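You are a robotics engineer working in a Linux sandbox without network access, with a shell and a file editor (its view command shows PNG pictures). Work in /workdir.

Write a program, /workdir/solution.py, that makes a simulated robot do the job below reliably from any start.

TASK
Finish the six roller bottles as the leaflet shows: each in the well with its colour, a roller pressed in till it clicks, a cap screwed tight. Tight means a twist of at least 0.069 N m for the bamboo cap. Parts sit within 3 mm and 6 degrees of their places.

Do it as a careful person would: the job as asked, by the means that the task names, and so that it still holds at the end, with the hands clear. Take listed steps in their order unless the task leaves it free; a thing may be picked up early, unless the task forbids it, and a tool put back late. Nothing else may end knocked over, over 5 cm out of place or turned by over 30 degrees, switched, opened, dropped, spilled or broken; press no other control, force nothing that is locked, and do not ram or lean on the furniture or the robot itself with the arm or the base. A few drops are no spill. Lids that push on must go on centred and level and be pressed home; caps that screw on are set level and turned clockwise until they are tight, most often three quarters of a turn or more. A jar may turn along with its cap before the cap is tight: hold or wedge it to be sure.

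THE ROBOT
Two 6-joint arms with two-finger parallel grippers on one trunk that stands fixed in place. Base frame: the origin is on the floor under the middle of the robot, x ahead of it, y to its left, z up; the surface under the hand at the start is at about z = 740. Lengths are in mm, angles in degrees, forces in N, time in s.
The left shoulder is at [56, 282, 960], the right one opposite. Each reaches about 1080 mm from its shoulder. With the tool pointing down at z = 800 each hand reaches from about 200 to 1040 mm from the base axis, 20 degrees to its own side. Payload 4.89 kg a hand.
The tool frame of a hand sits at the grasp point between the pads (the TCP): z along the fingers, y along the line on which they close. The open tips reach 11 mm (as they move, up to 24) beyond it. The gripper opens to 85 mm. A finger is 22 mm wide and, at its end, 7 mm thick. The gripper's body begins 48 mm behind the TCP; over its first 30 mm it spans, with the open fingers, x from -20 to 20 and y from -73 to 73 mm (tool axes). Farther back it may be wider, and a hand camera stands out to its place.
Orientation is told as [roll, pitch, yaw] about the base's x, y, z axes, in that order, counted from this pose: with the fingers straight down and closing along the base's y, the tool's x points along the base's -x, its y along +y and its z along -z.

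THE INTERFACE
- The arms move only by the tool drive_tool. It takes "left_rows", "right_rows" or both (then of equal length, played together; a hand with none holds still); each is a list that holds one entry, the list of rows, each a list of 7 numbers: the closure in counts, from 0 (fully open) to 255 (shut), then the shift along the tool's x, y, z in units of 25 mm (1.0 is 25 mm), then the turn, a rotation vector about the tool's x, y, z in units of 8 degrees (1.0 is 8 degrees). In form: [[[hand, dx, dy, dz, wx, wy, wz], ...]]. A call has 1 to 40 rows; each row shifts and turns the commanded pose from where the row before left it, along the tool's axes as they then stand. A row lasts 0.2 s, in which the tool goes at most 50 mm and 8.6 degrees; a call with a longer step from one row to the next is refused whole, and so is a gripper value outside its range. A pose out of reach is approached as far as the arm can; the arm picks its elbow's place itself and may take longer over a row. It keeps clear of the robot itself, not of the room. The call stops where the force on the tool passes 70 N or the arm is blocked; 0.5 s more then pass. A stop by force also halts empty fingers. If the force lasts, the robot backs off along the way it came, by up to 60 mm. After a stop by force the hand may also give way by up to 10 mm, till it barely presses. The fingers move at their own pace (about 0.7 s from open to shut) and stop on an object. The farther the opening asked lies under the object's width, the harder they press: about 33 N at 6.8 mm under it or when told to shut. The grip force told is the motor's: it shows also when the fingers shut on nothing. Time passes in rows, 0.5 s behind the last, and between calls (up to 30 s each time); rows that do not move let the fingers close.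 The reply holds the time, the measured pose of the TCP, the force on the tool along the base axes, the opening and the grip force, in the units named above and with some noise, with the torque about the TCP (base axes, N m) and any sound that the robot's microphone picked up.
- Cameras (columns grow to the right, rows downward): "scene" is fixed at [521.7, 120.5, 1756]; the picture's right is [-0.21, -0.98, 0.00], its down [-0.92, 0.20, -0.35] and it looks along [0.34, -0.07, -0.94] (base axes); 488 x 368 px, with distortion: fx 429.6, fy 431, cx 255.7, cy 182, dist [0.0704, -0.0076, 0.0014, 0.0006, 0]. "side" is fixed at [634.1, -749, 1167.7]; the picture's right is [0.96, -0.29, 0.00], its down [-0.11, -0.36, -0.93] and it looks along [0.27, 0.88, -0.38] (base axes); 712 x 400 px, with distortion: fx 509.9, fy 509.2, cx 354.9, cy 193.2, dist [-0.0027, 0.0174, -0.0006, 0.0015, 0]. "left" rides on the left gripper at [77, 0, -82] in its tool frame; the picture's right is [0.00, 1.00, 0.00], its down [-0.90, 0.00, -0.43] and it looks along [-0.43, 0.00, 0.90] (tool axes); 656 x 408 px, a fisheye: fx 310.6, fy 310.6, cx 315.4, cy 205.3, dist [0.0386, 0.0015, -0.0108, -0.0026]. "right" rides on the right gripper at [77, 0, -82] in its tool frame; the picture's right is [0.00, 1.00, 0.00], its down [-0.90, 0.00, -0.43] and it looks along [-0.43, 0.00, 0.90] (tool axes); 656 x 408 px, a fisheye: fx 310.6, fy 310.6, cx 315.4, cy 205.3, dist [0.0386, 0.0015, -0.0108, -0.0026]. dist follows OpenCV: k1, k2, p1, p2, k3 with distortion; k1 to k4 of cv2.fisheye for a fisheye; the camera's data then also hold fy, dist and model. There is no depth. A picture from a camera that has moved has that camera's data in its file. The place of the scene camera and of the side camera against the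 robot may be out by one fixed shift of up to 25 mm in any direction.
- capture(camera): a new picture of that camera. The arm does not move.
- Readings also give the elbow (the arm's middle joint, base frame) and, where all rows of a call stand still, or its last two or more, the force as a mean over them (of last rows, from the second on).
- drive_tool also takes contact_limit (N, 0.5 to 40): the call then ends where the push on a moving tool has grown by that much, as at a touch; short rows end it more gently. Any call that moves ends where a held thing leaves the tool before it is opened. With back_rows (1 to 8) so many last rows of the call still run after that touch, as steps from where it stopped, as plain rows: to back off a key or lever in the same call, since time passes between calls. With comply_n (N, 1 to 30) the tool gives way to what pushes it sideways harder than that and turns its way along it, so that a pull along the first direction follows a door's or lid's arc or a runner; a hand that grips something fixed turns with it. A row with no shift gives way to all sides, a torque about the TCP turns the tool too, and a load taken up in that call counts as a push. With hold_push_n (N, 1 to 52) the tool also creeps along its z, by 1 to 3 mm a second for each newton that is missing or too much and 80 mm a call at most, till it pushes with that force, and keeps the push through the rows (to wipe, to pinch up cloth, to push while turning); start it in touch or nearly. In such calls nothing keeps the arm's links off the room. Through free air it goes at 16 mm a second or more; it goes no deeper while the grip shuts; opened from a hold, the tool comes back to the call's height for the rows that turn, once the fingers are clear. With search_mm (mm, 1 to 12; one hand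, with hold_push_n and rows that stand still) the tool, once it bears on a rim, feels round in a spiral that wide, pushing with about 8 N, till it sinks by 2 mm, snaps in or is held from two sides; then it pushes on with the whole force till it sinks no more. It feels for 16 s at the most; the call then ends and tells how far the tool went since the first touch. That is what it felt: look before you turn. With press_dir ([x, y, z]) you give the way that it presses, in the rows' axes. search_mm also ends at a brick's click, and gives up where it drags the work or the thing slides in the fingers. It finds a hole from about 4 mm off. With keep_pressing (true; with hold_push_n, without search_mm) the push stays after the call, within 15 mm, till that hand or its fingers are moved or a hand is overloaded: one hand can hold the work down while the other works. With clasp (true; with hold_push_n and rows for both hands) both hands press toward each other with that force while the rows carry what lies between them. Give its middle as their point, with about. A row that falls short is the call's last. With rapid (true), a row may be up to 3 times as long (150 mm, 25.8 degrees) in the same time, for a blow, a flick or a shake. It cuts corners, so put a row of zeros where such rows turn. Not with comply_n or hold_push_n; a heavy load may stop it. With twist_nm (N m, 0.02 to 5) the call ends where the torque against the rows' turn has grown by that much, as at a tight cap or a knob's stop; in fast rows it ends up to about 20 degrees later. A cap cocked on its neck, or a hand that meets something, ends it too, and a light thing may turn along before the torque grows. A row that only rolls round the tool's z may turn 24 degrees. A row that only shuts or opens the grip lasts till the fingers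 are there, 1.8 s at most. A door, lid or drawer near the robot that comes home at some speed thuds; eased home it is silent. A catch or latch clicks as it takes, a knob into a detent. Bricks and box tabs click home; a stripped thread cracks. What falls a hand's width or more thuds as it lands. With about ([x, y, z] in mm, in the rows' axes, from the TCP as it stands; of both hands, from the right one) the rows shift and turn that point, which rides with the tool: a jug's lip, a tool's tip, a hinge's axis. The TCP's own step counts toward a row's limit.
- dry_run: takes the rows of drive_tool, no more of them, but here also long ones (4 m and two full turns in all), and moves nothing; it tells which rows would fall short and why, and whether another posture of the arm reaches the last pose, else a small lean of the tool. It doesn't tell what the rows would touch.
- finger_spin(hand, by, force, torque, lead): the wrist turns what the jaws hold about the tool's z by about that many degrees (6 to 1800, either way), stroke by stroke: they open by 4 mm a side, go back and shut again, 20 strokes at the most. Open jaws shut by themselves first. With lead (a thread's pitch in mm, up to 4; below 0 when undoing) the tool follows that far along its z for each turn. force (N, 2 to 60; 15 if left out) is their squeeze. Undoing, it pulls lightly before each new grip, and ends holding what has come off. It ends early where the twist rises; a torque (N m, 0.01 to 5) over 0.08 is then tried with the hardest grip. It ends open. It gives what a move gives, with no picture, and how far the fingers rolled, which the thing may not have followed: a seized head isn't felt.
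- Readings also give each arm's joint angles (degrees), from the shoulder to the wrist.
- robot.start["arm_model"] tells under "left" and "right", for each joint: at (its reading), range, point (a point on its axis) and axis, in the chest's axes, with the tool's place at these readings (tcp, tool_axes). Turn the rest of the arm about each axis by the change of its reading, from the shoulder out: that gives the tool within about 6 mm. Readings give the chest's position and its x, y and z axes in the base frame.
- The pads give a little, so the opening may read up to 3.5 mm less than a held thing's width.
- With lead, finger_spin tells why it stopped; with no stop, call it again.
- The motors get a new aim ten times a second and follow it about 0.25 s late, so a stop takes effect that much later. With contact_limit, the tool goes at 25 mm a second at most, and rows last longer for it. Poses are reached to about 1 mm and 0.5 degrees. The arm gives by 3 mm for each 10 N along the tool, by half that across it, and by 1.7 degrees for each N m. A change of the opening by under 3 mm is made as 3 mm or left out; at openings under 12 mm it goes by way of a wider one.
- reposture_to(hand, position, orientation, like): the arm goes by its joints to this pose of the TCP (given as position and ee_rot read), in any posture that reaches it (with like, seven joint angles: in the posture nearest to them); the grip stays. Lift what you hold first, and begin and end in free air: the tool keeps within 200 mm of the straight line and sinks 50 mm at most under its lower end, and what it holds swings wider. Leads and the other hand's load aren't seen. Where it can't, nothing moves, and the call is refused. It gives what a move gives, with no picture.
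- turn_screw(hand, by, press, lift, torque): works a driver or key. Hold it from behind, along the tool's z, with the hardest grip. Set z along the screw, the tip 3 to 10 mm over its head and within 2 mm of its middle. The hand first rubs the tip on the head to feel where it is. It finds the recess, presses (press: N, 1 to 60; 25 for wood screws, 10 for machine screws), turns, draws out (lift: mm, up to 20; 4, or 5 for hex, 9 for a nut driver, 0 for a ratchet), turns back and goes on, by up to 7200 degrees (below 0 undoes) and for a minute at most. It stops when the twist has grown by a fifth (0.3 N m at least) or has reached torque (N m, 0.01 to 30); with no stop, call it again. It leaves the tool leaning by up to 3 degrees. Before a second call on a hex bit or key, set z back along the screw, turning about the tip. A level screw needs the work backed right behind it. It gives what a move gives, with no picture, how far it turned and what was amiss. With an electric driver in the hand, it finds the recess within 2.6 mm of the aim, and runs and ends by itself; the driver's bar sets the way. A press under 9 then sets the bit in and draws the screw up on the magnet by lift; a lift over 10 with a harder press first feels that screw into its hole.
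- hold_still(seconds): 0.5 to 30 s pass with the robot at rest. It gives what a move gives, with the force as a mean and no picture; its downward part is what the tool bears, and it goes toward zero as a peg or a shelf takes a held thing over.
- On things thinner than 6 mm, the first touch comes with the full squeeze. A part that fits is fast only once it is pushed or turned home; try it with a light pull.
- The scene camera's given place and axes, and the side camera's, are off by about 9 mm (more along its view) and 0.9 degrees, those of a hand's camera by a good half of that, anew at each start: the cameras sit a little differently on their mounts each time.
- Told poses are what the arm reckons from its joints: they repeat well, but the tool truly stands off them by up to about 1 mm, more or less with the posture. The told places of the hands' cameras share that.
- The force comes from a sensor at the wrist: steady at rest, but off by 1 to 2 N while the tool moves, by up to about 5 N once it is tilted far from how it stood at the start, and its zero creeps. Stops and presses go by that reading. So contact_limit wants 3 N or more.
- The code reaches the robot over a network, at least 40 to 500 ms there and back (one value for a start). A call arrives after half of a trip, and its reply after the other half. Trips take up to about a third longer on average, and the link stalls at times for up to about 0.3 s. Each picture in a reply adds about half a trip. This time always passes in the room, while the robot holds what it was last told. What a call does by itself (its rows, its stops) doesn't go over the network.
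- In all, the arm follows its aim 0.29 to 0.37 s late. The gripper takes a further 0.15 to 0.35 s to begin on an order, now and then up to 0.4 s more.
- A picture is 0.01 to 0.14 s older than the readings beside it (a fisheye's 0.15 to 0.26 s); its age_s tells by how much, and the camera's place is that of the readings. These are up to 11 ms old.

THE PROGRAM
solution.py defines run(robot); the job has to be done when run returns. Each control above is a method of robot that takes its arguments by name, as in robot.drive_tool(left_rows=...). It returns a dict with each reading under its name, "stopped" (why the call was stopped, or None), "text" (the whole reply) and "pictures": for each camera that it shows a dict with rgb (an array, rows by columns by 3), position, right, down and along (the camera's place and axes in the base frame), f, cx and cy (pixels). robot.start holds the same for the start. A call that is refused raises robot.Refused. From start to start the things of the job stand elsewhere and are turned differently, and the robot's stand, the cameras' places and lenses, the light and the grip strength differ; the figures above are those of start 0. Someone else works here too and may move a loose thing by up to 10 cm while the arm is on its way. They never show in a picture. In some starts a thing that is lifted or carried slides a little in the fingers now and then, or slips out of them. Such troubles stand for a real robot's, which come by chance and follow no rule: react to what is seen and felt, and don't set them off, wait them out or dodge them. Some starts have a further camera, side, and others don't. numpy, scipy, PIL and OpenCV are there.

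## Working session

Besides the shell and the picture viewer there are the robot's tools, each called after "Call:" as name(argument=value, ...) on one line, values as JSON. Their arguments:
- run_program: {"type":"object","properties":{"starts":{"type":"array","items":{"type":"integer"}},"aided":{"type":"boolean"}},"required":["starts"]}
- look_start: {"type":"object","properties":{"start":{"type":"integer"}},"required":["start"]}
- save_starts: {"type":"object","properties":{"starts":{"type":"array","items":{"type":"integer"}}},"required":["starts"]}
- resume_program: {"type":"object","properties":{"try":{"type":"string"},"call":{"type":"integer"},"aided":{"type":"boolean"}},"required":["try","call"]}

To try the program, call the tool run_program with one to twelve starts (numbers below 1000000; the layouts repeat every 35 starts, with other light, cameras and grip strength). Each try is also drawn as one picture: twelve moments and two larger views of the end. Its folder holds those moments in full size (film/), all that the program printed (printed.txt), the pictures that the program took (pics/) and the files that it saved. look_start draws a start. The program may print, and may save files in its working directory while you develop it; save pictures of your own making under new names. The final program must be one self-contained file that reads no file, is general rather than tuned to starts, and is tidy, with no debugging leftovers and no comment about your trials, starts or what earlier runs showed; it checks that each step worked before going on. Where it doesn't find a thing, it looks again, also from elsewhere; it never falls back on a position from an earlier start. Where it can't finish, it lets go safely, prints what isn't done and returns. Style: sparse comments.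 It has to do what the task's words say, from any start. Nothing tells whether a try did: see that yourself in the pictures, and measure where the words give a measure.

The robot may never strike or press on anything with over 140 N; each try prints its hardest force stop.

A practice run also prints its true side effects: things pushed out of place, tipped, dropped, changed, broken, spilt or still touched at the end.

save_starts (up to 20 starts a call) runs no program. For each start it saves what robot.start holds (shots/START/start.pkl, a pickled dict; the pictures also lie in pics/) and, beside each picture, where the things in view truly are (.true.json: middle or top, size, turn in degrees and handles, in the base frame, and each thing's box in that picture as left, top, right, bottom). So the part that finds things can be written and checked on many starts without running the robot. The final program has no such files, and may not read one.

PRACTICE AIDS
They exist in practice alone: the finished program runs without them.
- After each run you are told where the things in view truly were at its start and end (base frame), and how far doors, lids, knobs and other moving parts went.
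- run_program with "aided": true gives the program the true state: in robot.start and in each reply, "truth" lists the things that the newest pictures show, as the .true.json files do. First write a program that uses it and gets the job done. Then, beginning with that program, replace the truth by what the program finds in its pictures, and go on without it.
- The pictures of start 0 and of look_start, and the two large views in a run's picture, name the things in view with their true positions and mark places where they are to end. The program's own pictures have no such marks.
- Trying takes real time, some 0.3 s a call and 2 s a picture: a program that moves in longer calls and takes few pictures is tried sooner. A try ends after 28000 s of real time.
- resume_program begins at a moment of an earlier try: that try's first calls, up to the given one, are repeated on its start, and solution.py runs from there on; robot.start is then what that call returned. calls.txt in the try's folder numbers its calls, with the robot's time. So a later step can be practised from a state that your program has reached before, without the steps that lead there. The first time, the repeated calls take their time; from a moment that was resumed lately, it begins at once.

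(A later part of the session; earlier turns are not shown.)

```bash
cd /workdir && cat src/i_job.py
```

```text
# ---------------------------------------------------------------- the job

TIGHT = 0.12  # N m: the 0.069 asked for, plus room for the noise of the sensor


class Job:
    def __init__(self, robot):
        readings = dict(robot.start)
        self.left, self.right = self.arms = [Arm(robot, name, readings) for name in ("left", "right")]
        self.arm = self.right
        self.scene = Scene()
        self.home = None
        self.order = list(BOTTLES)
        self.done = set()
        self.failures = []

    # ---- moving

    def travel(self, p, R, **pace):
        self.arm.go(*route(self.scene.relief(), self.arm, p, R), **pace)

    def above(self, p, R, least=0):
        """The place over p at which the hand and its load clear everything."""
        room = gaps(self.scene.relief(), self.arm, p[None], R[None], self.arm.points())[0, 3]
        p = p + UP * np.clip(22 - room, least, 130)
        for _ in range(10):
            if self.arm.links.solve(p, R)[0] < 4:
                p = p - 3 * unit((p - self.arm.links.base) * [1, 1, 0])
        return p

    def rise(self, least=0):
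        p, R = self.arm.aim
        self.arm.go((self.above(p, R, least), R), step=20)

    def park(self):
        self.arm.opening = OPEN
        self.travel(*self.arm.rest, step=70)

    def use(self, arm):
        if arm is not self.arm:
            self.park()
            self.arm = arm

    def nearer(self, point):
        return min(self.arms, key=lambda arm: norm(point - arm.links.base) - 100 * (arm is self.arm))

    # ---- looking

    def look(self, target, direction=UP, distance=300, roll=None, past=None):
        if self.arm.held is None:
            self.arm.opening = OPEN
        pose = viewpoint(self.scene.relief(past), self.arm, np.asarray(target, float), direction, distance, roll)
        self.travel(*pose, step=70)
        return self.arm.picture()

    def overview(self):
        """Finds the trays, the leaflet and the block from high up."""
        self.use(self.left)
        views = []
        for y, yaw in ((330, 0), (120, -15), (-80, -25)):
            self.travel(np.array([730, y, 1080]) + RNG.uniform(-25, 25, 3), tool_axes(0, -5, yaw), step=70)
            views.append(self.arm.picture())
        self.scene.set_fixtures({LEFT_TRAY: LEFT_TRAY.find(views[:2]), LEAFLET: LEAFLET.find(views),
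                                 RIGHT_TRAY: RIGHT_TRAY.find(views[1:])})
        self.scene.block = find_block(views)

    def calibrate(self, arm):
        self.use(arm)
        middle = at_height(self.scene.block.origin, BLOCK_TOP)
        back = unit((arm.links.base - middle) * [1, 1, 0])
        aside = np.cross(UP, back)
        views = [self.look(middle, UP + lean, distance, roll) for lean, distance, roll in (
            (0.5 * aside, 250, -100), (0.8 * back, 250, 0), (-0.5 * aside, 250, 70), (0 * UP, 320, 150))]
        self.scene.block = find_block(views, (), middle, 130)
        self.scene.block = calibrate(arm, views, self.scene.block)
        self.order = dot_colours(views, self.scene.block)

    def locate_block(self):
        """Measures where the block stands now, looking from the side of its dots."""
        scene = self.scene
        for distance in (240, 380, 240, 240):
            known = scene.block
            view = self.look(at_height(known.origin, BLOCK_TOP), UP - 0.5 * known.axes[:, 1], distance)
            block = track_block(view, known, self.order)
            if block is None:
                with suppress(Setback):
                    block = track_block(view, find_block([view], self.order, known.origin, 150), self.order)
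            scene.block = block or known
            if block and distance < 300 and norm(block.origin - known.origin) < 50:
                return view
        raise Setback("the block was not found")

    def survey(self, arm):
        """Lists the loose parts on that arm's side of the table."""
        self.use(arm)
        tray_kind = LEFT_TRAY if arm is self.left else RIGHT_TRAY
        middle = at_height(self.scene.fixtures[tray_kind].origin, TABLE)
        offsets = np.array([(-190, -200), (-20, -170), (130, -90), (150, 110), (0, 0), (-30, 150), (-170, 20)])
        views = [self.look(middle + at_height(offset * [1, arm.side] + RNG.uniform(-20, 20, 2), 0), UP - [0.12, 0, 0], 280)
                 for offset in offsets]
        self.scene.set_fixtures({kind: kind.find(views, self.scene.fixtures[kind]) for kind in (tray_kind, LEAFLET)})
        self.scene.refresh(views, middle - [30, 50 * arm.side, 0], (330, 360))

    def inspect(self, part):
        """Measures a part from close by, and follows it if it has been moved."""
        kind, spot, views = part.kind, part.centre, []
        distance = 240 if kind in BOTTLES else 175
        self.use(self.nearer(spot))
        for attempt in range(4):
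            back = unit((self.arm.links.base - spot) * [1, 1, 0])
            lean = unit(part.axis * [1, 1, 0] + 0.05 * back)
            lean = np.cross(UP, lean) if kind is not CAP else lean
            lean = lean * np.sign(lean @ back + 1e-6) * (-1) ** attempt * (0.4 if kind is ROLLER else 0.75)
            views = views[:1] + [self.look(spot, UP + slant, distance, past=part) for slant in (lean, -0.2 * lean)]
            if part in self.scene.parts:
                self.scene.parts.remove(part)
            self.scene.refresh(views, spot, 125)
            found = [other for other in self.scene.loose(kind) if norm(other.centre - spot) < 130]
            if not found:
                break
            part = min(found, key=lambda other: norm(other.centre - spot))
            if norm(part.centre - spot) > 25 or min(part.match([view], 1.5) for view in views) < 0.3 * part.score:
                spot, views = part.centre, []
            elif part.lead > 0.08 * part.score or attempt > 1:
                return part
        raise Setback(f"the {kind.name} is not where it was seen")

    def check_held(self, view):
        """Measures how the part sits between the fingers."""
        held = self.arm.held
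        self.arm.check_grip()
        start = np.array([held.centre[0], held.centre[2], azimuth(held.axis[[0, 2]])])
        p, R = view.tool

        def in_tool(q):
            return np.insert(q[:, :2], 1, 0, axis=1), heading(q[:, 2])[:, [0, 2, 1]]

        def merit(q):
            centre, axis = in_tool(q)
            doubt = np.log1p(np.sum(((q - start) / [1.5, 1.5, 3]) ** 2, 1))
            return held.kind.score([view], np.hstack([p + centre @ R.T, axis @ R.T]), 1.2) - 0.012 * doubt

        best, _ = climb(merit, start + RNG.normal(size=(12, 3)) * np.linspace(0, 1, 12)[:, None] * [5, 5, 15], [2, 2, 6])
        self.arm.held = Part(held.kind, *(value[0] for value in in_tool(best)))

    # ---- taking and leaving parts

    def choose(self, kind):
        first = self.left if kind in BOTTLES else self.right
        for arm in (None, first, self.arms[first is self.left]):
            if arm:
                self.survey(arm)
            if self.scene.loose(kind):
                return min(self.scene.loose(kind),
                           key=lambda part: part.centre[0] + 400 * len(self.failed_at(part)) - 4000 * min(part.score, 0.3))
        raise Setback(f"no {kind.name} was found")

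    def failed_at(self, part):
        return [R for centre, R in self.failures if norm(centre - part.centre) < 8]

    def best_grasp(self, part, *ignored):
        relief, grasps = self.scene.relief(part, *ignored), []
        for arm, by_ends in product(sorted(self.arms, key=lambda arm: arm is not self.arm), (False, True)):
            if not (by_ends and abs(part.axis[2]) > 0.5):
                grasps.append(plan_grasp(relief, arm, part, by_ends, self.failed_at(part)))
                if grasps[-1].merit > 5.5:
                    break
        return max(grasps, key=lambda grasp: grasp.merit)

    def fetch(self, kind):
        """Ends with a part of this kind in the hand, held so that it can be mounted."""
        part = self.choose(kind)
        for _ in range(5):
            part = wanted = self.inspect(part)
            grasp = self.best_grasp(part)
            if grasp.merit < 3:
                for other in [other for other in self.scene.parts if 0 < norm(other.centre - part.centre) < 75]:
                    if self.best_grasp(part, other).merit > grasp.merit + 1.5 and self.best_grasp(other).merit > 3:
                        part = self.inspect(other)
                        grasp = self.best_grasp(part)
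                        break
            self.pick(part, grasp)
            if grasp.direct and part is wanted:
                return
            moved = self.set_down()
            part = moved if part is wanted else wanted
        raise Setback(f"the {kind.name} could not be taken the right way round")

    def pick(self, part, grasp):
        self.failures.append((part.centre, grasp.R))
        if grasp.merit < -3:
            raise Setback(f"there is no room to take the {part.kind.name}")
        self.use(grasp.arm)
        arm, p, R = grasp.arm, grasp.p, grasp.R
        arm.opening = grasp.opening
        self.travel(self.above(p, R, 30), R)
        room = gaps(self.scene.relief(), arm, p[None], R[None], arm.points())[0, 2]
        arm.go((p + UP * np.clip(6 - room, 12, 60), R), step=25, settle=1)
        short = arm.lower(p - UP * np.clip(2 - grasp.bite, 0, 1.5))
        if short > max(grasp.bite, 2.5):
            raise Setback(f"the fingers met something beside the {part.kind.name}")
        p, R = arm.pose()
        axis = part.axis @ R
        by_ends = abs(axis[1]) > 0.7
        arm.grip(0)
        self.scene.parts.remove(part)
        arm.held = Part(part.kind, (part.centre - p) @ R * [1, 0, 1], axis * ([0, 1, 0] if by_ends else [1, 0, 1]))
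        arm.last_seen = part
        arm.check_grip()
        self.rise(30)
        arm.check_grip()

    def set_down(self):
        """Lays the held part on free table, or stands it there if it is held from above."""
        arm, held, relief = self.arm, self.arm.held, self.scene.relief()
        rise = 0 if abs(held.axis[2]) < 0.87 else -90 * np.sign(held.axis[2])
        place = spare_spot(relief, arm) + UP * (held.kind.half if rise else held.kind.radius)
        p, R = plan_release(relief, arm, held, place, rise)
        self.travel(self.above(p, R), R)
        arm.check_grip()
        arm.go((p + 9 * UP, R), step=25, settle=1)
        arm.lower(p - UP)
        p, R = arm.pose()
        part = Part(held.kind, p + R @ held.centre, R @ held.axis, 0.2)
        arm.release()
        self.scene.parts.append(part)
        self.rise(20)
        return part

    # ---- the steps of the leaflet

    def mount(self, well, kind):
        """Sets a bottle into its well, or a roller or a cap loosely onto its bottle."""
        self.fetch(kind)
        arm, scene = self.arm, self.scene
        entry, rest = kind.entry
        arm.sounds = ""
        for attempt in range(2):
            p, R = plan_release(scene.relief(well), arm, arm.held, scene.seat(well, kind).centre, 90)
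            self.travel(self.above(p, R, entry + 25), R)
            view = arm.picture()
            arm.check_grip()
            block = track_block(view, scene.block, self.order)
            if block is None:
                self.locate_block()
            else:
                scene.block = block
            yaw = azimuth(R[:, 1]) - 90
            p, R = plan_release(scene.relief(well), arm, arm.held, scene.seat(well, kind).centre, 90, [yaw])
            if angle(R @ arm.held.axis, UP) > 3:
                raise Setback(f"the {kind.name} has turned in the fingers")
            if block is None:
                self.travel(self.above(p, R, entry + 25), R)
            arm.go((p + UP * (entry + 6), R), step=25)
            arm.lower(p + UP * (rest - 3))
            if arm.pose()[0][2] - p[2] > rest + 3.5:
                arm.push(8, search_mm=4)
            arm.check_grip()
            if arm.pose()[0][2] - p[2] < rest + 3.5:
                arm.last_seen = scene.seat(well, kind)
                arm.release()
                scene.seated[well].append(kind)
                self.rise(20)
                return
            self.rise(entry)
        raise Setback(f"the {kind.name} did not go in")

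    def missing(self, well):
        """Gives up the topmost part of a well for lost, unless it is the block that has moved."""
        scene = self.scene
        part = scene.seat(well, scene.seated[well][-1])
        self.free_hand()
        self.locate_block()
        if norm(scene.seat(well, part.kind).centre - part.centre) > 5:
            raise Setback("the block has moved")
        scene.seated[well].pop()
        self.arm.lost = part
        raise Setback(f"the {part.kind.name} is not in its place")

    def take_out(self, well, height, axis):
        """Lifts the topmost part of a well off again because it sits badly."""
        kind = self.scene.seated[well].pop()
        part = Part(kind, self.scene.seat(well, kind).centre + height * UP, axis)
        self.scene.parts.append(part)
        self.pick(part, self.best_grasp(part))
        raise Setback(f"the {kind.name} sat badly")

    def seat_bottle(self, well):
        kind, scene = self.order[well], self.scene
        if not scene.seated[well]:
            self.mount(well, kind)
        for _ in range(2):
            view = self.look(scene.seat(well, kind).centre, UP - 0.6 * scene.block.axes[:, 1], 230)
            scene.block = track_block(view, scene.block, self.order) or scene.block
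            if scene.seat(well, kind).fill(view) > 0.5:
                return
            self.locate_block()
        self.missing(well)

    def over_well(self, well, opening, roll):
        """Brings the hand over a well, pointing down; gives the place for the finger tips at the table."""
        arm = self.arm
        arm.opening = opening
        p = at_height(self.scene.block.world(WELLS[well]), TABLE + tip(opening))
        R = arm.links.axes(p, [0, 0, roll])
        self.travel(p + UP * 118, R)
        return p, R

    def feel(self, well, height):
        """Sets the shut fingers on what stands in a well; tells how far its top is over that height."""
        p, R = self.over_well(well, 0, self.arm.links.solve(*self.arm.aim)[1][2])
        self.arm.grip(0)
        self.arm.go((p + UP * (height + 12), R), step=25, settle=1)
        return self.arm.lower(p + UP * (height - 6)) - 6

    def press_roller(self, well):
        if ROLLER in self.scene.seated[well]:
            self.locate_block()
        else:
            self.mount(well, ROLLER)
        excess = self.feel(well, 85)
        if excess < -4.5:
            self.missing(well)
        for force in (28, 50):
            if excess < 4.5 and "snap" not in self.arm.sounds:
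                self.arm.push(force)
        self.rise(20)
        if "snap" not in self.arm.sounds and excess > 3:
            self.take_out(well, excess, UP)

    @contextmanager
    def holding(self, well):
        """Keeps a bottle from turning with the left hand, which reaches in under the right one."""
        hand, block = self.left, self.scene.block
        ahead = block.axes[:, 1] * np.sign(block.axes[0, 1])
        R = tool_axes(0, -51, azimuth(ahead))
        p = at_height(block.world(WELLS[well]), TABLE + 42) - 15 * R[:, 2]
        before = p - 40 * ahead + 18 * UP
        hand.opening = 28
        try:
            hand.go((before, R))
            if hand.lower(p) > 4 or abs(hand.grip(0) - 19.5) > 2.5:
                raise Setback("the left hand missed the bottle")
            yield
        finally:
            hand.grip(28)
            hand.follow([(hand.aim[0] + before - p, hand.aim[1])], step=15)
            hand.follow([hand.rest])

    def screw_cap(self, well):
        if CAP not in self.scene.seated[well]:
            self.mount(well, CAP)
        self.use(self.right)
        self.locate_block()
        arm = self.arm
        p, R = self.over_well(well, 31, -160)
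        if arm.lower(p + UP * 74) > 3:
            raise Setback("the fingers met the cap")

        def take_cap():
            if abs(arm.grip(0) - 20) > 2.5:
                self.missing(well)

        def turn_back(height):
            arm.grip(28)
            arm.go((p + UP * height, R), swing=24)

        # A light push keeps the bottle still while the cap runs down its thread.
        for rows, height in (13, 72), (13, 72), (6, 73):
            take_cap()
            arm.drive([arm.row()] * 3 + [arm.row(spin=24 * UP)] * rows, hold_push_n=10)
            arm.unload()
            turn_back(height)
        with self.holding(well):
            twists = []
            while len(twists) < 4 and (len(twists) < 2 or min(twists[-2:]) < TIGHT):
                arm.grip(0)
                twists.append(arm.twist())
                turn_back(73)
        self.rise(25)
        if min(twists[-2:]) < TIGHT:
            raise Setback("the cap is not tight yet")
        if abs(self.feel(well, 90.5)) > 2.5:
            raise Setback("the cap is not fully down")
        self.rise(20)

    # ---- the block

    def take_block(self, frames, stations):
        scene = self.scene
        reliefs = [scene.relief(scene.block)] + [scene.relief(scene.block, *range(6))] * len(frames)
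        merit, arm, poses = max((plan_block_grasp(reliefs, arm, frames, stations) for arm in self.arms),
                                key=lambda plan: plan[0] + 0.3 * (plan[1] is self.arm))
        if merit < -4:
            raise Setback("there is no room to take the block")
        self.use(arm)
        p, R = poses[0]
        arm.opening = 72
        self.travel(self.above(p, R), R)
        arm.go((p + 28 * UP, R), step=25, settle=1)
        if arm.lower(p) > 4 or abs(arm.grip(0) - 2 * BLOCK_HALF[1]) > 4:
            raise Setback("the fingers missed the block")
        return poses

    def bring_block(self):
        self.locate_block()
        scene = self.scene
        self.home = self.home or scene.block
        relief = scene.relief(scene.block)
        goal = work_place(relief, scene.block)
        (p0, R0), (p, R) = self.take_block([scene.block, goal], np.arange(-40, 41, 10))
        arm = self.arm
        arm.load = (scene.block.world(slab(0, 0, TABLE - 5, *BLOCK_HALF, 12)) - p0) @ R0
        try:
            self.rise()
            self.travel(self.above(p, R), R, step=35, swing=12)
            arm.lower(p - UP)
            if arm.width() > 50:
                scene.block = goal
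        finally:
            arm.load = None
        arm.grip(76)
        self.rise()
        if scene.block is not goal:
            raise Setback("the block slipped out")

    def return_block(self):
        self.locate_block()
        scene = self.scene
        for _ in range(3):
            if norm(scene.block.origin - self.home.origin) < 25 and abs(wrap(scene.block.yaw - self.home.yaw)) < 12:
                return
            frames = plan_slide(scene.relief(scene.block, *range(6)), scene.block, self.home)
            poses = self.take_block(frames, [-112, -104, -96, -88, 88, 96, 104, 112])
            self.arm.follow(poses[1:], step=15, swing=6)
            self.arm.grip(72)
            scene.block = frames[-1]
            self.rise()
            self.locate_block()
        raise Setback("the block is not back in its place")

    # ---- the whole

    def free_hand(self):
        arm = self.arm
        if arm.held is None and arm.opening == 0:
            arm.release()
        self.rise(10)
        if arm.held is not None:
            self.set_down()

    def recover(self):
        """Frees the hand after a setback and looks for what may have been dropped."""
        arm = self.arm
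        self.free_hand()
        if arm.lost is not None:
            lost, arm.lost = arm.lost, None
            for spot in (at_height(arm.aim[0], TABLE), at_height(lost.centre, TABLE)):
                views = [self.look(spot, UP + [lean, 0, 0], 270) for lean in (-0.35, 0.2)]
                self.scene.refresh(views, spot, 170)

    def insist(self, what, step, *args, tries=6):
        for _ in range(tries):
            try:
                step(*args)
                return True
            except Setback as trouble:
                print(f"{what}: {trouble}")
            for _ in range(3):
                with suppress(Setback):
                    self.recover()
                    break
        return False

    def work(self):
        """Does the job and gives a list of what is not done."""
        for step, *args in ((self.overview,), (self.calibrate, self.left), (self.survey, self.left),
                            (self.calibrate, self.right), (self.survey, self.right), (self.bring_block,)):
            if not self.insist("getting ready", step, *args, tries=4):
                return ["all six bottles"]
        undone, wells = [], list(range(6))
        for name, step in ("seating", self.seat_bottle), ("roller", self.press_roller), ("cap", self.screw_cap):
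            for well in list(wells):
                what = f"{self.order[well].name}, {name}"
                if not self.insist(what, step, well, tries=8):
                    undone.append(what)
                    wells.remove(well)
        if not self.insist("putting the block back", self.return_block, tries=3):
            undone.append("putting the block back")
        return undone


def run(robot):
    job = Job(robot)
    undone = job.work()
    job.insist("clearing the hand", job.park, tries=3)
    print("Not done: " + "; ".join(undone) if undone else "All six bottles are finished.")
```

```bash
cd /workdir && cat src/c_view.py src/d_block.py src/e_fixed.py
```

```text
# ---------------------------------------------------------------- pictures

def finger_sections(width):
    """Cross-sections of a finger from its tip back: z, inner y, outer y and half its x."""
    end, inner = tip(width), width / 2
    return np.array([(end, inner, inner + 7.5, 11), (end - 5, inner, inner + 7.5, 11),
                     (end - 6, inner, inner + 13, 11), (end - 30, inner, inner + 15, 11),
                     (end - 38, inner, inner + 25, 18), (end - 46, inner + 4, inner + 30, 18),
                     (-70, 8, 63 + width / 8.5, 20)])


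def corners(section):
    z, inner, outer, half = section
    return grid([-half, half], [inner, outer], [z])


class View:
    """A picture of a hand camera, split into brightness and colour."""

    def __init__(self, picture, arm):
        self.arm, self.tool, self.width = arm, arm.pose(), arm.width()
        self.focal = np.array([picture["f"], picture["fy"]], np.float32)
        self.middle = np.array([picture["cx"], picture["cy"]], np.float32)
        self.lens = [float(k) for k in picture["dist"]][::-1] + [1.0]
        self.rgb = cv2.GaussianBlur(picture["rgb"].astype(np.float32), (0, 0), 0.7)
        self.place()
        self.light = np.log(self.rgb.max(-1) + 10)
        balanced = self.rgb / self.white()
        red, green, blue = np.moveaxis(balanced / (balanced.mean(-1, keepdims=True) + 12), -1, 0)
        self.tint = np.dstack([red - (green + blue) / 2, 0.866 * (green - blue)])

    def aim(self):
        (p, R), mount = self.tool, self.arm.mount
        self.eye, self.axes = p + R @ (CAMERA_AT + mount[:3]), R @ CAMERA_AXES @ turn(mount[3:])

    def place(self):
        """Sets the camera's pose and marks the pixels that the fingers leave clear."""
        self.aim()
        p, R = self.tool
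        rows, columns = np.indices(self.rgb.shape[:2])
        clear = (np.hypot(columns - self.middle[0], rows - self.middle[1]) < 1.06 * self.focal[0]).astype(np.uint8)
        sections = finger_sections(self.width)
        for side, pair in product((1, -1), zip(sections, sections[1:])):
            outline = self.project(p + np.vstack([corners(s) for s in pair]) * [1, side, 1] @ R.T)
            cv2.fillConvexPoly(clear, cv2.convexHull(outline.round().astype(np.int32)), 0)
        self.clear = cv2.erode(clear, np.ones((7, 7), np.uint8), borderValue=0).astype(np.float32)

    def white(self):
        """The colour that the bare table has in this picture."""
        pixels = self.rgb[::4, ::4][self.clear[::4, ::4] > 0] + 1
        pixels = pixels[pixels.max(-1) <= max(250, np.percentile(pixels.max(-1), 30))]
        pixels = pixels[pixels.min(-1) >= np.percentile(pixels.min(-1), 70)]
        return np.median(pixels / pixels.mean(-1, keepdims=True), 0)

    def project(self, points):
        seen = (np.asarray(points) - self.eye).astype(np.float32) @ self.axes.astype(np.float32)
        aside = np.hypot(seen[..., 0], seen[..., 1]) + 1e-6
        theta = np.minimum(np.arctan2(aside, seen[..., 2]), 1.35)
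        return seen[..., :2] * (theta * np.polyval(self.lens, theta ** 2) / aside)[..., None] * self.focal + self.middle

    def sees(self, points):
        return sample(self.clear, self.project(points))


def sample(image, pixels):
    flat = np.asarray(pixels, np.float32).reshape(-1, 2)
    padded = np.concatenate([flat, np.zeros((1024 - len(flat) % 1024, 2), np.float32)]).reshape(-1, 1024, 2)
    values = cv2.remap(image, padded, None, cv2.INTER_LINEAR, borderMode=cv2.BORDER_REPLICATE)
    return values.reshape(-1, *image.shape[2:])[:len(flat)].reshape(np.shape(pixels)[:-1] + image.shape[2:])


def blur(image, sigma):
    return cv2.GaussianBlur(image, (0, 0), sigma)


def climb(score, starts, spread, rounds=14, tries=40):
    """Improves each start by a narrowing random search; gives the ends and their scores, best first."""
    best = np.array(starts, float).reshape(-1, len(spread))
    rows = np.arange(len(best))
    for scale in np.geomspace(1, 0.04, rounds):
        trials = best[:, None] + RNG.normal(size=(len(best), tries, len(spread))) * spread * scale
        trials[:, 0] = best
        scores = score(trials.reshape(-1, len(spread))).reshape(len(best), tries)
        best, value = trials[rows, scores.argmax(1)], scores.max(1)
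    order = np.argsort(-value)
    return best[order], value[order]


def placed(poses, points):
    """Where points, given with their true heights, lie for each pose (x, y, yaw)."""
    along = heading(poses[:, 2])[:, None]
    flat = points[:, :1] * along + points[:, 1:2] * np.cross(UP, along)
    return flat + (poses[:, :3] * [1, 1, 0])[:, None] + points * UP


# ---------------------------------------------------------------- the block

BLOCK_HALF = (124, 29)
BLOCK_TOP, WELL_BOTTOM = TABLE + 24, TABLE + 6
WELLS = grid(np.arange(-100, 101, 40), [8], [BLOCK_TOP])
DOTS = WELLS - [0, 24, 0]


def block_score(views, poses, order):
    """How much the dots stand out bright and coloured, and the wells dark, against the wood between them."""
    marks = np.concatenate([DOTS, WELLS])
    points = placed(poses, np.concatenate([marks, marks - [18, 0, 0], marks + [18, 0, 0]]))
    total = 0
    for view in views:
        pixels = view.project(points)
        seen = sample(np.dstack([blur(view.light, 2), view.clear]), pixels).reshape(-1, 3, 12, 2)
        step = (seen[:, :1, :, 0] - seen[:, 1:, :, 0]) * np.repeat([1, -1], 6)
        wood = seen[:, 1:, :, 0] - np.median(seen[:, 1:, :, 0], axis=(1, 2), keepdims=True)
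        fits = np.tanh(step.min(1) / 0.4) / (1 + (np.abs(wood).max(1) / 0.4) ** 2)
        for well, kind in enumerate(order):
            fits[:, well] *= 0.5 + 1.5 * sample(blur(kind.likeness(view), 2), pixels[:, well])
        total = total + (fits * seen[..., 1].min(1)).mean(1)
    return total / len(views)


def find_block(views, order=(), around=(790, 50), reach=330):
    poses = grid(*[np.arange(c - reach, c + reach, 8) for c in around[:2]], np.arange(0, 360, 5))
    scores = np.concatenate([block_score(views, some, order) for some in np.array_split(poses, reach // 12)])
    poses, scores = climb(lambda q: block_score(views, q, order), poses[np.argsort(-scores)[:40]], [5, 5, 3])
    if scores[0] < 0.25:
        raise Setback("the block was not found")
    return Frame(at_height(poses[0], 0), poses[0, 2])


def round_mark(view, centre, radius, span):
    """The middle of the level circle whose edge shows near a place, or None."""
    spokes = heading(np.arange(0, 360, 9.0))
    for span in (span, 2.5, 1.5):
        radii = np.arange(radius - span, radius + span, 0.1)
        profile = sample(view.rgb, view.project(centre + spokes[:, None] * radii[:, None]))
        slope = norm(ndimage.gaussian_filter1d(profile, 4, axis=1, order=1))
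        edge = spokes[:, :2] * radii[slope.argmax(1), None]
        fit = least_squares(lambda q: norm(edge - q[:2]) - q[2], [0, 0, radius], loss="cauchy", f_scale=0.3)
        centre = centre + fit.x * [1, 1, 0]
    whole = view.sees(centre + spokes * radius).min() > 0.5
    return centre if whole and np.mean(np.abs(fit.fun) < 0.5) > 0.75 and abs(fit.x[2] - radius) < 0.8 else None


def sight_marks(view, block):
    marks = [(mark, 8) for mark in DOTS] + [(mark, 10.5) for mark in WELLS]
    seen = [(mark, round_mark(view, block.world(mark), radius, 5)) for mark, radius in marks]
    return [(mark, centre) for mark, centre in seen if centre is not None]


def track_block(view, block, order):
    """The block's exact pose, or None if it does not show about where it was."""
    seen = np.array(sight_marks(view, block))
    if len(seen) < 3 or np.ptp(seen[:, 0, 0]) < 70:
        return None
    fit = least_squares(lambda q: (placed(q[None], seen[:, 0])[0] - seen[:, 1]).ravel(),
                        [*block.origin[:2], block.yaw], loss="cauchy", f_scale=0.4)
    block = Frame(at_height(fit.x, 0), fit.x[2])
    colours = sum(sample(kind.likeness(view), pixel) > 0.25 for kind, pixel in zip(order, view.project(block.world(DOTS))))
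    return block if colours >= 2 and np.sum(norm(fit.fun.reshape(-1, 3)) < 1) >= 3 else None


def calibrate(arm, views, block):
    """Fits the block's pose and the camera's seat on the hand to the dots and wells in several views."""
    sightings = []
    for view in views:
        with suppress(Setback):
            frame = find_block([view], (), block.origin, 16)
            if norm(frame.world(DOTS) - block.world(DOTS)).max() < 25:
                sightings += [(view, mark, view.project(centre)) for mark, centre in sight_marks(view, frame)]

    def misses(q):
        arm.mount = q[3:]
        for view in views:
            view.aim()
        frame = Frame(at_height(q, 0), q[2])
        off = [view.project(frame.world(mark)) - pixel for view, mark, pixel in sightings]
        return np.concatenate(off + [q[3:] * [0.05, 0.05, 0.05, 1, 1, 1]])

    fit = least_squares(misses, [*block.origin[:2], block.yaw, *arm.mount], loss="soft_l1", f_scale=0.5,
                        jac=lambda q: np.array([misses(q + d) - misses(q - d) for d in 0.05 * np.eye(9)]).T / 0.1)
    fitting = [view for (view, _, _), miss in zip(sightings, norm(fit.fun.reshape(-1, 2))) if miss < 1.5]
    if min(map(fitting.count, views)) < 3 or norm(fit.x[3:6]) > 20 or norm(fit.x[6:]) > 2.5:
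        arm.mount = np.zeros(6)
        raise Setback("the block's marks were not seen well")
    arm.mount = fit.x[3:]
    for view in views:
        view.place()
    return Frame(at_height(fit.x, 0), fit.x[2])


# ---------------------------------------------------------------- trays and leaflet

PLATE = TABLE + 8


def polygon_edge(vertices, z, count=5):
    """Points along a counter-clockwise polygon, each with the direction that leads out of it."""
    first = np.array([at_height(v, z) for v in vertices])
    sides = np.roll(first, -1, 0) - first
    return np.array([(a + t * side, unit(np.cross(side, UP)))
                     for a, side in zip(first, sides) for t in np.linspace(0.1, 0.9, count)])


def rectangle_edge(x, y, z, half_x, half_y):
    return polygon_edge(np.array([(1, 1), (-1, 1), (-1, -1), (1, -1)]) * [half_x, half_y] + [x, y], z)


def hole_edges(centres, radius):
    return np.array([(c + radius * out, out) for c in centres for out in heading(np.arange(0, 360, 60.0))])


def edge_score(views, poses, edges, inset):
    """How clearly the edges run from dark to light, for each pose."""
    points = placed(poses, np.concatenate([edges[:, 0] + sign * inset * edges[:, 1] for sign in (-1, 1)]))
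    total, seen = 0, 0.3 * len(edges)
    for view in views:
        layers = np.dstack([blur(view.light, inset / 3), view.clear])
        inner, outer = np.split(sample(layers, view.project(points)), 2, axis=1)
        clear = inner[..., 1] * outer[..., 1]
        total = total + dot(np.tanh((outer[..., 0] - inner[..., 0]) / 0.3), clear)
        seen = seen + clear.sum(1)
    return total / seen


def slab(x, y, z, half_x, half_y, step=0.6):
    return grid(*[c + np.linspace(-half, half, round(2 * half / step) + 1) for c, half in ((x, half_x), (y, half_y))], [z])


class Fixture:
    """A tray or the leaflet: the edges by which it is known and the surface to keep clear of."""

    def __init__(self, name, edges, surface, ys):
        self.name, self.edges, self.surface, self.ys = name, edges, surface, ys

    def find(self, views, near=None):
        if near:
            poses = [[*near.origin[:2], near.yaw]] * 8
        else:
            poses = grid(np.arange(650, 1130, 8), np.arange(*self.ys, 8), np.arange(-32, 33, 4))
            scores = np.concatenate([edge_score(views, some, self.edges, 6) for some in np.array_split(poses, 20)])
            poses = poses[np.argsort(-scores)[:25]]
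        poses, _ = climb(lambda q: edge_score(views, q, self.edges, 5), poses, [5, 5, 2], 8)
        poses, scores = climb(lambda q: edge_score(views, q, self.edges, 2), poses[:4], [2, 2, 1])
        if scores[0] < 0.15:
            raise Setback(f"the {self.name} was not found")
        return Frame(at_height(poses[0], 0), poses[0, 2])


def tray(name, ys, bar_xs, bar_top, bar_half, hole, peg_xs=()):
    plate, bars = (0, 0, PLATE, 127.5, 120.5), [(x, 0, bar_top, *bar_half) for x in bar_xs]
    edges = [rectangle_edge(*plate), hole_edges(grid(bar_xs, [-65, 0, 65], [bar_top]), hole)]
    edges += [rectangle_edge(*bar) * [[1], [-1]] for bar in bars]
    square = slab(0, 0, 0, 7, 7)
    pegs = [peg + square[norm(square) < 6.5] for peg in grid(peg_xs, [-65, 0, 65], [PLATE + 6])]
    return Fixture(name, np.concatenate(edges), np.concatenate([slab(*box) for box in [plate] + bars] + pegs), ys)


def leaflet():
    prints = np.concatenate([rectangle_edge(51, -134, 0, 14, 61),
                             polygon_edge([(60, 56), (38, 60), (24, -56), (47, -60)], 0),
                             polygon_edge([(48, 183), (28, 186), (17, 84), (37, 82)], 0)])
    lean = turn([0, -60, 0]).T
    return Fixture("leaflet", prints @ lean + [UP * TABLE, UP * 0], slab(165, 0, 1, 165, 211) @ lean + UP * TABLE, (-200, 420))


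LEFT_TRAY = tray("left tray", (180, 620), (-45, 45), PLATE + 12, (18, 82), 10.5)
RIGHT_TRAY = tray("right tray", (-420, 40), (-95, -40), PLATE + 9, (12, 77), 5, peg_xs=(30, 90))
LEAFLET = leaflet()
```

```bash
cd /workdir && cat src/f_parts.py src/g_scene.py
```

```text
# ---------------------------------------------------------------- loose parts

@cache
def skin_of(profile, rings=129, spokes=120):
    stations = np.linspace(profile[0][0], profile[-1][0], rings)[:, None, None]
    return (np.interp(stations, *zip(*profile)) * heading(np.arange(spokes) * 360 / spokes) + stations * UP).reshape(-1, 3)


@cache
def outline_table(profile):
    """For every 4 degrees between axis and line of sight: points of the outline and their normals."""
    skin, table = skin_of(profile), []
    for theta in range(0, 181, 4):
        axes = turn([0, theta, 0])
        seen = skin @ axes
        flat = 200 + 5 * seen[:, :2] / (1 - seen[:, 2:] / 170)
        image = np.zeros((400, 400), np.uint8)
        image[tuple(flat.round().astype(int).T[::-1])] = 1
        image = cv2.dilate(image, cv2.getStructuringElement(cv2.MORPH_ELLIPSE, (7, 7)))
        edge = max(cv2.findContours(image, cv2.RETR_EXTERNAL, cv2.CHAIN_APPROX_NONE)[0], key=len)[:, 0]
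        picks = np.linspace(0, len(edge), 36, endpoint=False).astype(int)
        along = unit(edge[(picks + 5) % len(edge)] - edge[picks - 5].astype(float))
        table.append([skin[norm(flat - edge[picks, None]).argmin(1)], along[:, ::-1] * [-1, 1] @ axes[:, :2].T])
    return np.array(table, np.float32)


@dataclass(eq=False)
class Kind:
    """A kind of part. Stations run along its axis, from its centre toward its top."""

    name: str
    profile: tuple  # station and radius, from foot to top
    grip: tuple  # the stations between which the pads can hold it
    bare: tuple  # the station that the pads must leave bare for mounting, and how far to the sides
    entry: tuple  # how far over its final height it meets its seat, and comes to rest by itself
    hue: float = None
    strength: float = None
    hollow: int = 0  # 1 if the top is open, -1 if the foot is
    taper: float = 0.0

    def __post_init__(self):
        self.half, self.radius = -self.profile[0][0], max(radius for _, radius in self.profile)

    @lru_cache(16)
    def likeness(self, view):
        if self.hue is None:
            return 4 * np.log(view.rgb.min(-1) + 10)
        along, across = np.moveaxis(view.tint @ turn(UP * self.hue)[:2, :2].astype(np.float32) / self.strength, -1, 0)
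        spread = 0.25 if 0 < self.hue < 60 else 0.5
        return np.clip(1.5 * along - 0.4, 0, 1) * np.exp(-(across / spread / np.maximum(along, 0.6)) ** 2)

    @lru_cache(16)
    def slopes(self, view, sigma):
        """The slopes of likeness and of brightness, scaled so that each clear edge peaks near 1."""
        like, layers = self.likeness(view), []
        if self.hue is not None:
            like = cv2.dilate(like, np.ones((3, 3)))  # colour fades a pixel inside the outline
        for image, faint in ((like, 0.12), (view.light, 0.06)):
            down, right = np.gradient(blur(image, sigma) * (1 + sigma))
            peak = cv2.dilate(np.hypot(down, right), np.ones((2 * round(1.5 + sigma) + 1,) * 2)) + faint
            layers += [right / peak, down / peak]
        return np.dstack(layers).astype(np.float32)

    def drop(self, axis):
        """How far the lowest point lies under the centre."""
        rise = axis[..., 2:]
        stations, radii = np.array(self.profile + ((self.half, 0),)).T
        return np.max(radii * np.sqrt(1.000001 - rise ** 2) - stations * rise, -1)

    def at_rest(self, poses, levels, leaning=False):
        """The nearest poses in which the part stands, lies or leans on one of the levels."""
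        axis = unit(poses[:, 3:])
        if not leaning:
            lying = unit(unit(axis * [1, 1, 0]) - UP * self.taper)
            axis = np.where(np.abs(axis[:, 2:]) > 0.75, UP * np.sign(axis), lying)
        gaps = (poses[:, 2] - self.drop(axis))[:, None] - levels
        return np.hstack([poses[:, :3] - UP * np.take_along_axis(gaps, np.abs(gaps).argmin(1)[:, None], 1), axis])

    def outline(self, view, poses):
        axis, toward = unit(poses[:, 3:]), unit(view.eye - poses[:, :3])
        side = unit(np.cross(axis, toward))
        basis = np.stack([np.cross(side, axis), side, axis], 1).astype(np.float32)
        facing = dot(axis, toward)
        row = np.rint(np.degrees(np.arccos(facing)) / 4).astype(int)
        return outline_table(self.profile)[row] @ basis[:, None], basis, facing

    def score(self, views, poses, sigma=0.6):
        """How well each pose (centre and axis) matches the outlines in the views."""
        centre, axis = poses[:, None, :3], unit(poses[:, 3:])
        total = 0
        for view in views:
            outline, basis, facing = self.outline(view, poses)
            pixels = view.project(centre + outline[:, 0])
            inward = unit(view.project(centre + outline[:, 0] - outline[:, 1]) - pixels)
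            slopes, clear = sample(self.slopes(view, sigma), pixels), sample(view.clear, pixels)
            match = 0.75 * dot(slopes[..., :2], inward).clip(0) ** 2 + 0.25 * dot(slopes[..., 2:], inward) ** 2
            match = np.mean(match * clear + 0.1 * (1 - clear), 1)
            if self.hollow:
                rim = self.profile[0 if self.hollow < 0 else -1][1] - 1.2
                face = grid([0], [-rim, rim, -3, 3], [self.half]) * np.sign(facing)[:, None, None]
                light = sample(view.light, view.project(centre + face @ basis))
                dark = np.tanh((light[:, :2].mean(1) - light[:, 2:].mean(1) - 0.2) / 0.2)
                shown = np.interp(facing * self.hollow, [-0.5, -0.28, 0.28, 0.5], [-1, 0, 0, 1])
                match = match * (1 + 0.2 * dark * shown)
            total = total + match
        return total / len(views) * (1 - 3 * self.taper * axis[:, 2] ** 2)


BOTTLES = [Kind(f"{colour} bottle", ((-32, 10), (22, 10), (22.1, 7.2), (32, 7.2)),
                grip=(-32, 22), bare=(-8, 45), entry=(18, 0), hue=hue, strength=strength, hollow=1)
           for colour, hue, strength in (("purple", -96, 0.48), ("blue", -140, 0.76), ("green", 126, 0.6),
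                                         ("yellow", 49, 0.85), ("orange", 23, 0.96), ("pink", -24, 0.38))]
ROLLER = Kind("roller", ((-11, 4.3), (-10.3, 4.9), (-3.9, 4.9), (-3.8, 7.25), (7.6, 6.45), (8.6, 5.3)),
              grip=(-3.8, 7.6), bare=(-5.3, 3), entry=(7.5, 1.5), taper=0.07)
CAP = Kind("cap", ((-15, 10.5), (14, 10.5), (15, 9.7)),
           grip=(-15, 14), bare=(-11, 4), entry=(24, 5), hue=40, strength=0.4, hollow=-1)
LEVELS = (TABLE, PLATE, PLATE + 9, PLATE + 12, BLOCK_TOP)
SEAT_HEIGHTS = {ROLLER: TABLE + 74, CAP: TABLE + 75}


class Part:
    def __init__(self, kind, centre, axis, score=1.0, lead=1.0):
        self.kind, self.centre, self.axis = kind, np.array(centre, float), unit(np.array(axis, float))
        self.score, self.lead = score, lead

    def covers(self, point, margin):
        along = (point - self.centre) @ self.axis
        aside = norm(point - self.centre - along * self.axis)
        return abs(along) < self.kind.half + margin and aside < self.kind.radius + margin

    def skin(self, *fineness):
        return self.centre + skin_of(self.kind.profile, *fineness) @ align(UP, self.axis + 1e-6).T

    def fill(self, view):
        """The share of the part that shows its colour; of a roller, that stands out white."""
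        skin, like = self.skin(12, 8) - self.centre, self.kind.likeness(view)
        core = view.project(self.centre + 0.7 * skin)
        if self.kind is not ROLLER:
            unlabelled = np.abs(skin @ self.axis + 2) > 13 * (self.kind in BOTTLES)
            return np.mean(sample(like, core[unlabelled]) > 0.25)
        points, normals = self.kind.outline(view, self.pose())[0][0]
        around = sample(like, view.project(self.centre + points + 2 * normals))
        return np.mean(around < np.median(sample(like, core)) - 0.15) * np.mean(norm(sample(view.tint, core)) < 0.16)

    def pose(self):
        return np.hstack([self.centre, self.axis])[None]

    def match(self, views, sigma=0.6):
        return self.kind.score(views, self.pose(), sigma)[0]


def fit_part(kind, views, spot, height_at):
    """The best pose of a part that rests near a spot; its lead is that over the reversed pose."""
    def search(axes, reach, leaning):
        levels = np.append(np.intersect1d(height_at(spot + slab(0, 0, 0, reach, reach, 3)), LEVELS), spot[2])
        if kind in BOTTLES and BLOCK_TOP in levels:
            levels = np.append(levels, WELL_BOTTOM)

        def score(poses, sigma=0.6):
            return kind.score(views, kind.at_rest(poses, levels, leaning), sigma)

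        slides = RNG.uniform(-1, 1, (50, len(axes), 1)) * (kind.half - 6) * axes + RNG.normal(0, 3, (50, len(axes), 3))
        centres = (spot + slides) * [1, 1, 0] + UP * (RNG.choice(levels, (50, 1, 1)) + kind.drop(axes)[:, None])
        poses = np.concatenate([centres, np.broadcast_to(axes, centres.shape)], -1)
        scores = score(poses.reshape(-1, 6), 2).reshape(50, -1)
        poses = poses[scores.argmax(0), np.arange(len(axes))][np.argsort(-scores.max(0))[:10]]
        spread = np.repeat([1, 1 / kind.half], 3)
        poses, _ = climb(lambda q: score(q, 2), poses, 3 * spread, 6, 30)
        poses = kind.at_rest(np.concatenate([poses[:3], poses[:3] * [1, 1, 1, -1, -1, -1]]), levels, leaning)
        poses, scores = climb(score, poses, 1.4 * spread, 14, 30)
        poses = kind.at_rest(poses, levels, leaning)
        reverse = scores[poses[:, 3:] @ poses[0, 3:] < 0].max(initial=0)
        return Part(kind, poses[0, :3], poses[0, 3:], scores[0], scores[0] - reverse)

    level = heading(np.arange(0, 360, 360 / 23))
    resting = search(np.vstack([level, UP, UP, -UP, -UP]), 6, False)
    leaning = search(unit(np.vstack([level + 0.5 * UP, resting.axis])), 1.5 * kind.half, True)
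    skin = leaning.skin(16, 12)
    under = height_at(skin)
    propped = np.any((under > skin[:, 2].min() + 3) & (under > skin[:, 2] - 2.5))
    margin = (0.03 if propped else 0.08) * (1 if kind.hue else 2)
    return leaning if leaning.score > resting.score + margin and 0.13 < abs(leaning.axis[2]) < 0.97 else resting


def ring(radius):
    return np.hypot(*np.mgrid[-radius:radius + 1, -radius:radius + 1]) == radius


def likely_spots(kind, views, floor):
    """Places on a 2 mm grid of floor points where the views agree that such a part may lie."""
    total, seen = 0, 1e-3
    for view in views:
        pixels = view.project(floor + UP * kind.radius)
        like = blur(sample(kind.likeness(view), pixels), kind.radius / 4.5)
        if kind in BOTTLES:
            shoulder = blur(sample(kind.likeness(view), view.project(floor + UP * 50)), 2)
            like = like * (0.6 + 0.4 * shoulder)
        if kind is ROLLER:
            as_table = ndimage.median_filter(like + 2.4 * (floor[..., 2] > TABLE + 1), footprint=ring(13))
            peak = like - ndimage.percentile_filter(like, 75, footprint=ring(5))
            white = (like > as_table - 1) & (norm(blur(sample(view.tint, pixels), 1)) < 0.13)
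            like = np.tanh(3 * peak).clip(0) * white
        weight = cv2.erode(sample(view.clear, pixels), np.ones((7, 7))) * (300 / norm(floor - view.eye)) ** 3
        total, seen = total + weight * like, seen + weight
    heat = total / seen
    peaks = (heat == ndimage.maximum_filter(heat, 7)) & (heat > 0.3) & np.isin(floor[..., 2], LEVELS)
    return floor[peaks][np.argsort(-heat[peaks])]


def dot_colours(views, block):
    """The kind of bottle that belongs in each well."""
    tints = np.median([sample(view.tint, view.project(block.world(DOTS))) for view in views], 0)
    _, choice = linear_sum_assignment(wrap(azimuth(tints)[:, None] - [kind.hue for kind in BOTTLES]) ** 2)
    return [BOTTLES[index] for index in choice]


# ---------------------------------------------------------------- what is known of the table

MAP_CORNER, MAP_SHAPE = np.array([330, -750]), np.array([950, 1650])
MARGINS = (1, 3, 8, 20)


def cells(points):
    index = np.clip(np.rint(points[..., :2] - MAP_CORNER).astype(int), 0, MAP_SHAPE - 1)
    return index[..., 0], index[..., 1]


def pile(heights, points):
    np.maximum.at(heights, cells(points), points[:, 2].astype(np.float32))


class Scene:
    """The heights of the fixed things, the block with what is seated in it, and the loose parts."""

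    def __init__(self):
        self.ground = np.full(MAP_SHAPE, TABLE, np.float32)
        self.fixtures, self.block, self.parts = {}, None, []
        self.seated = [[] for _ in WELLS]

    def set_fixtures(self, frames):
        self.fixtures.update(frames)
        left, right = self.fixtures[LEFT_TRAY].origin, self.fixtures[RIGHT_TRAY].origin
        (front, first), (back, _), (_, last) = cells(right - [390, 280, 0]), cells(right + 340), cells(left + 340)
        # Far from the trays the table is not searched and counts as taken.
        self.ground[:] = TABLE + 110
        self.ground[:back - 290] = TABLE + 35
        self.ground[:back, first:last] = TABLE
        self.ground[:front] = TABLE - 1
        for fixture, frame in self.fixtures.items():
            pile(self.ground, frame.world(fixture.surface))

    def seat(self, well, kind):
        return Part(kind, at_height(self.block.world(WELLS[well]), SEAT_HEIGHTS.get(kind, TABLE + 38)), UP)

    def loose(self, kind):
        return [part for part in self.parts if part.kind is kind]

    def mounted(self, without=()):
        return [self.seat(well, kind) for well, kinds in enumerate(self.seated) for kind in kinds if well not in without]

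    def floor(self, with_block=True):
        heights = self.ground.copy()
        if self.block and with_block:
            pile(heights, self.block.world(slab(0, 0, BLOCK_TOP, *BLOCK_HALF)))
        return heights

    def relief(self, *without):
        """The heights of all but the named parts, wells or block, widened by each of the margins."""
        heights = self.floor(self.block not in without)
        for part in self.parts + self.mounted(without):
            if part not in without:
                pile(heights, part.skin())
        layers = [heights]
        for step in np.diff((0,) + MARGINS):
            shape = cv2.MORPH_ELLIPSE if step < 8 else cv2.MORPH_RECT
            layers.append(cv2.dilate(layers[-1], cv2.getStructuringElement(shape, (2 * int(step) + 1,) * 2)))
        return cv2.merge(layers[1:])

    def refresh(self, views, centre, reach):
        """Brings the list of loose parts around a place up to date with the views."""
        heights = self.floor()

        def showing(point):
            around = point + grid([-12, 12], [-12, 12], [0])
            good = [v for v in views if v.sees(around).min() > 0.5 and in_sight(heights, point, v.eye)]
            return sorted(good, key=lambda v: norm((v.eye - point) * [2, 2, 1]))[:3]

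        def real(part):
            seen = showing(part.centre)
            return bool(seen) and part.match(seen, 2) > (0.2 if part.kind is CAP else 0.13) and max(map(part.fill, seen[:2])) > (0.55 if part.kind in BOTTLES else 0.7)

        def gone(part):
            return np.all(np.abs(part.centre - centre)[:2] < reach) and showing(part.centre) and not real(part)

        self.parts = [part for part in self.parts if not gone(part)]
        xs, ys = (np.arange(c - r, c + r, 2.0) for c, r in zip(centre, np.broadcast_to(reach, 2) + 20))
        floor = grid(xs, ys, [0]).reshape(len(xs), len(ys), 3)
        floor[..., 2] = ndimage.grey_opening(heights[cells(floor)], 8)
        for kind in [*BOTTLES, CAP, ROLLER]:
            for spot in likely_spots(kind, views, floor)[:3 if kind in BOTTLES else 16]:
                middle, known = spot + UP * kind.radius, self.parts + self.mounted()
                if not showing(middle) or any(other.covers(middle, 2) for other in known):
                    continue
                part = fit_part(kind, showing(middle), spot, lambda points: heights[cells(points)])
                if real(part) and not any(other.covers(part.centre, 3) for other in known):
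                    self.parts.append(part)
            if kind in BOTTLES:
                for double in sorted(self.loose(kind), key=lambda part: -part.score)[1:]:
                    self.parts.remove(double)


def in_sight(heights, point, eyes):
    line = point + np.linspace(0.08, 1, 24)[:, None] * (eyes[..., None, :] - point)
    return np.all(line[..., 2] > heights[cells(line)], -1)
```

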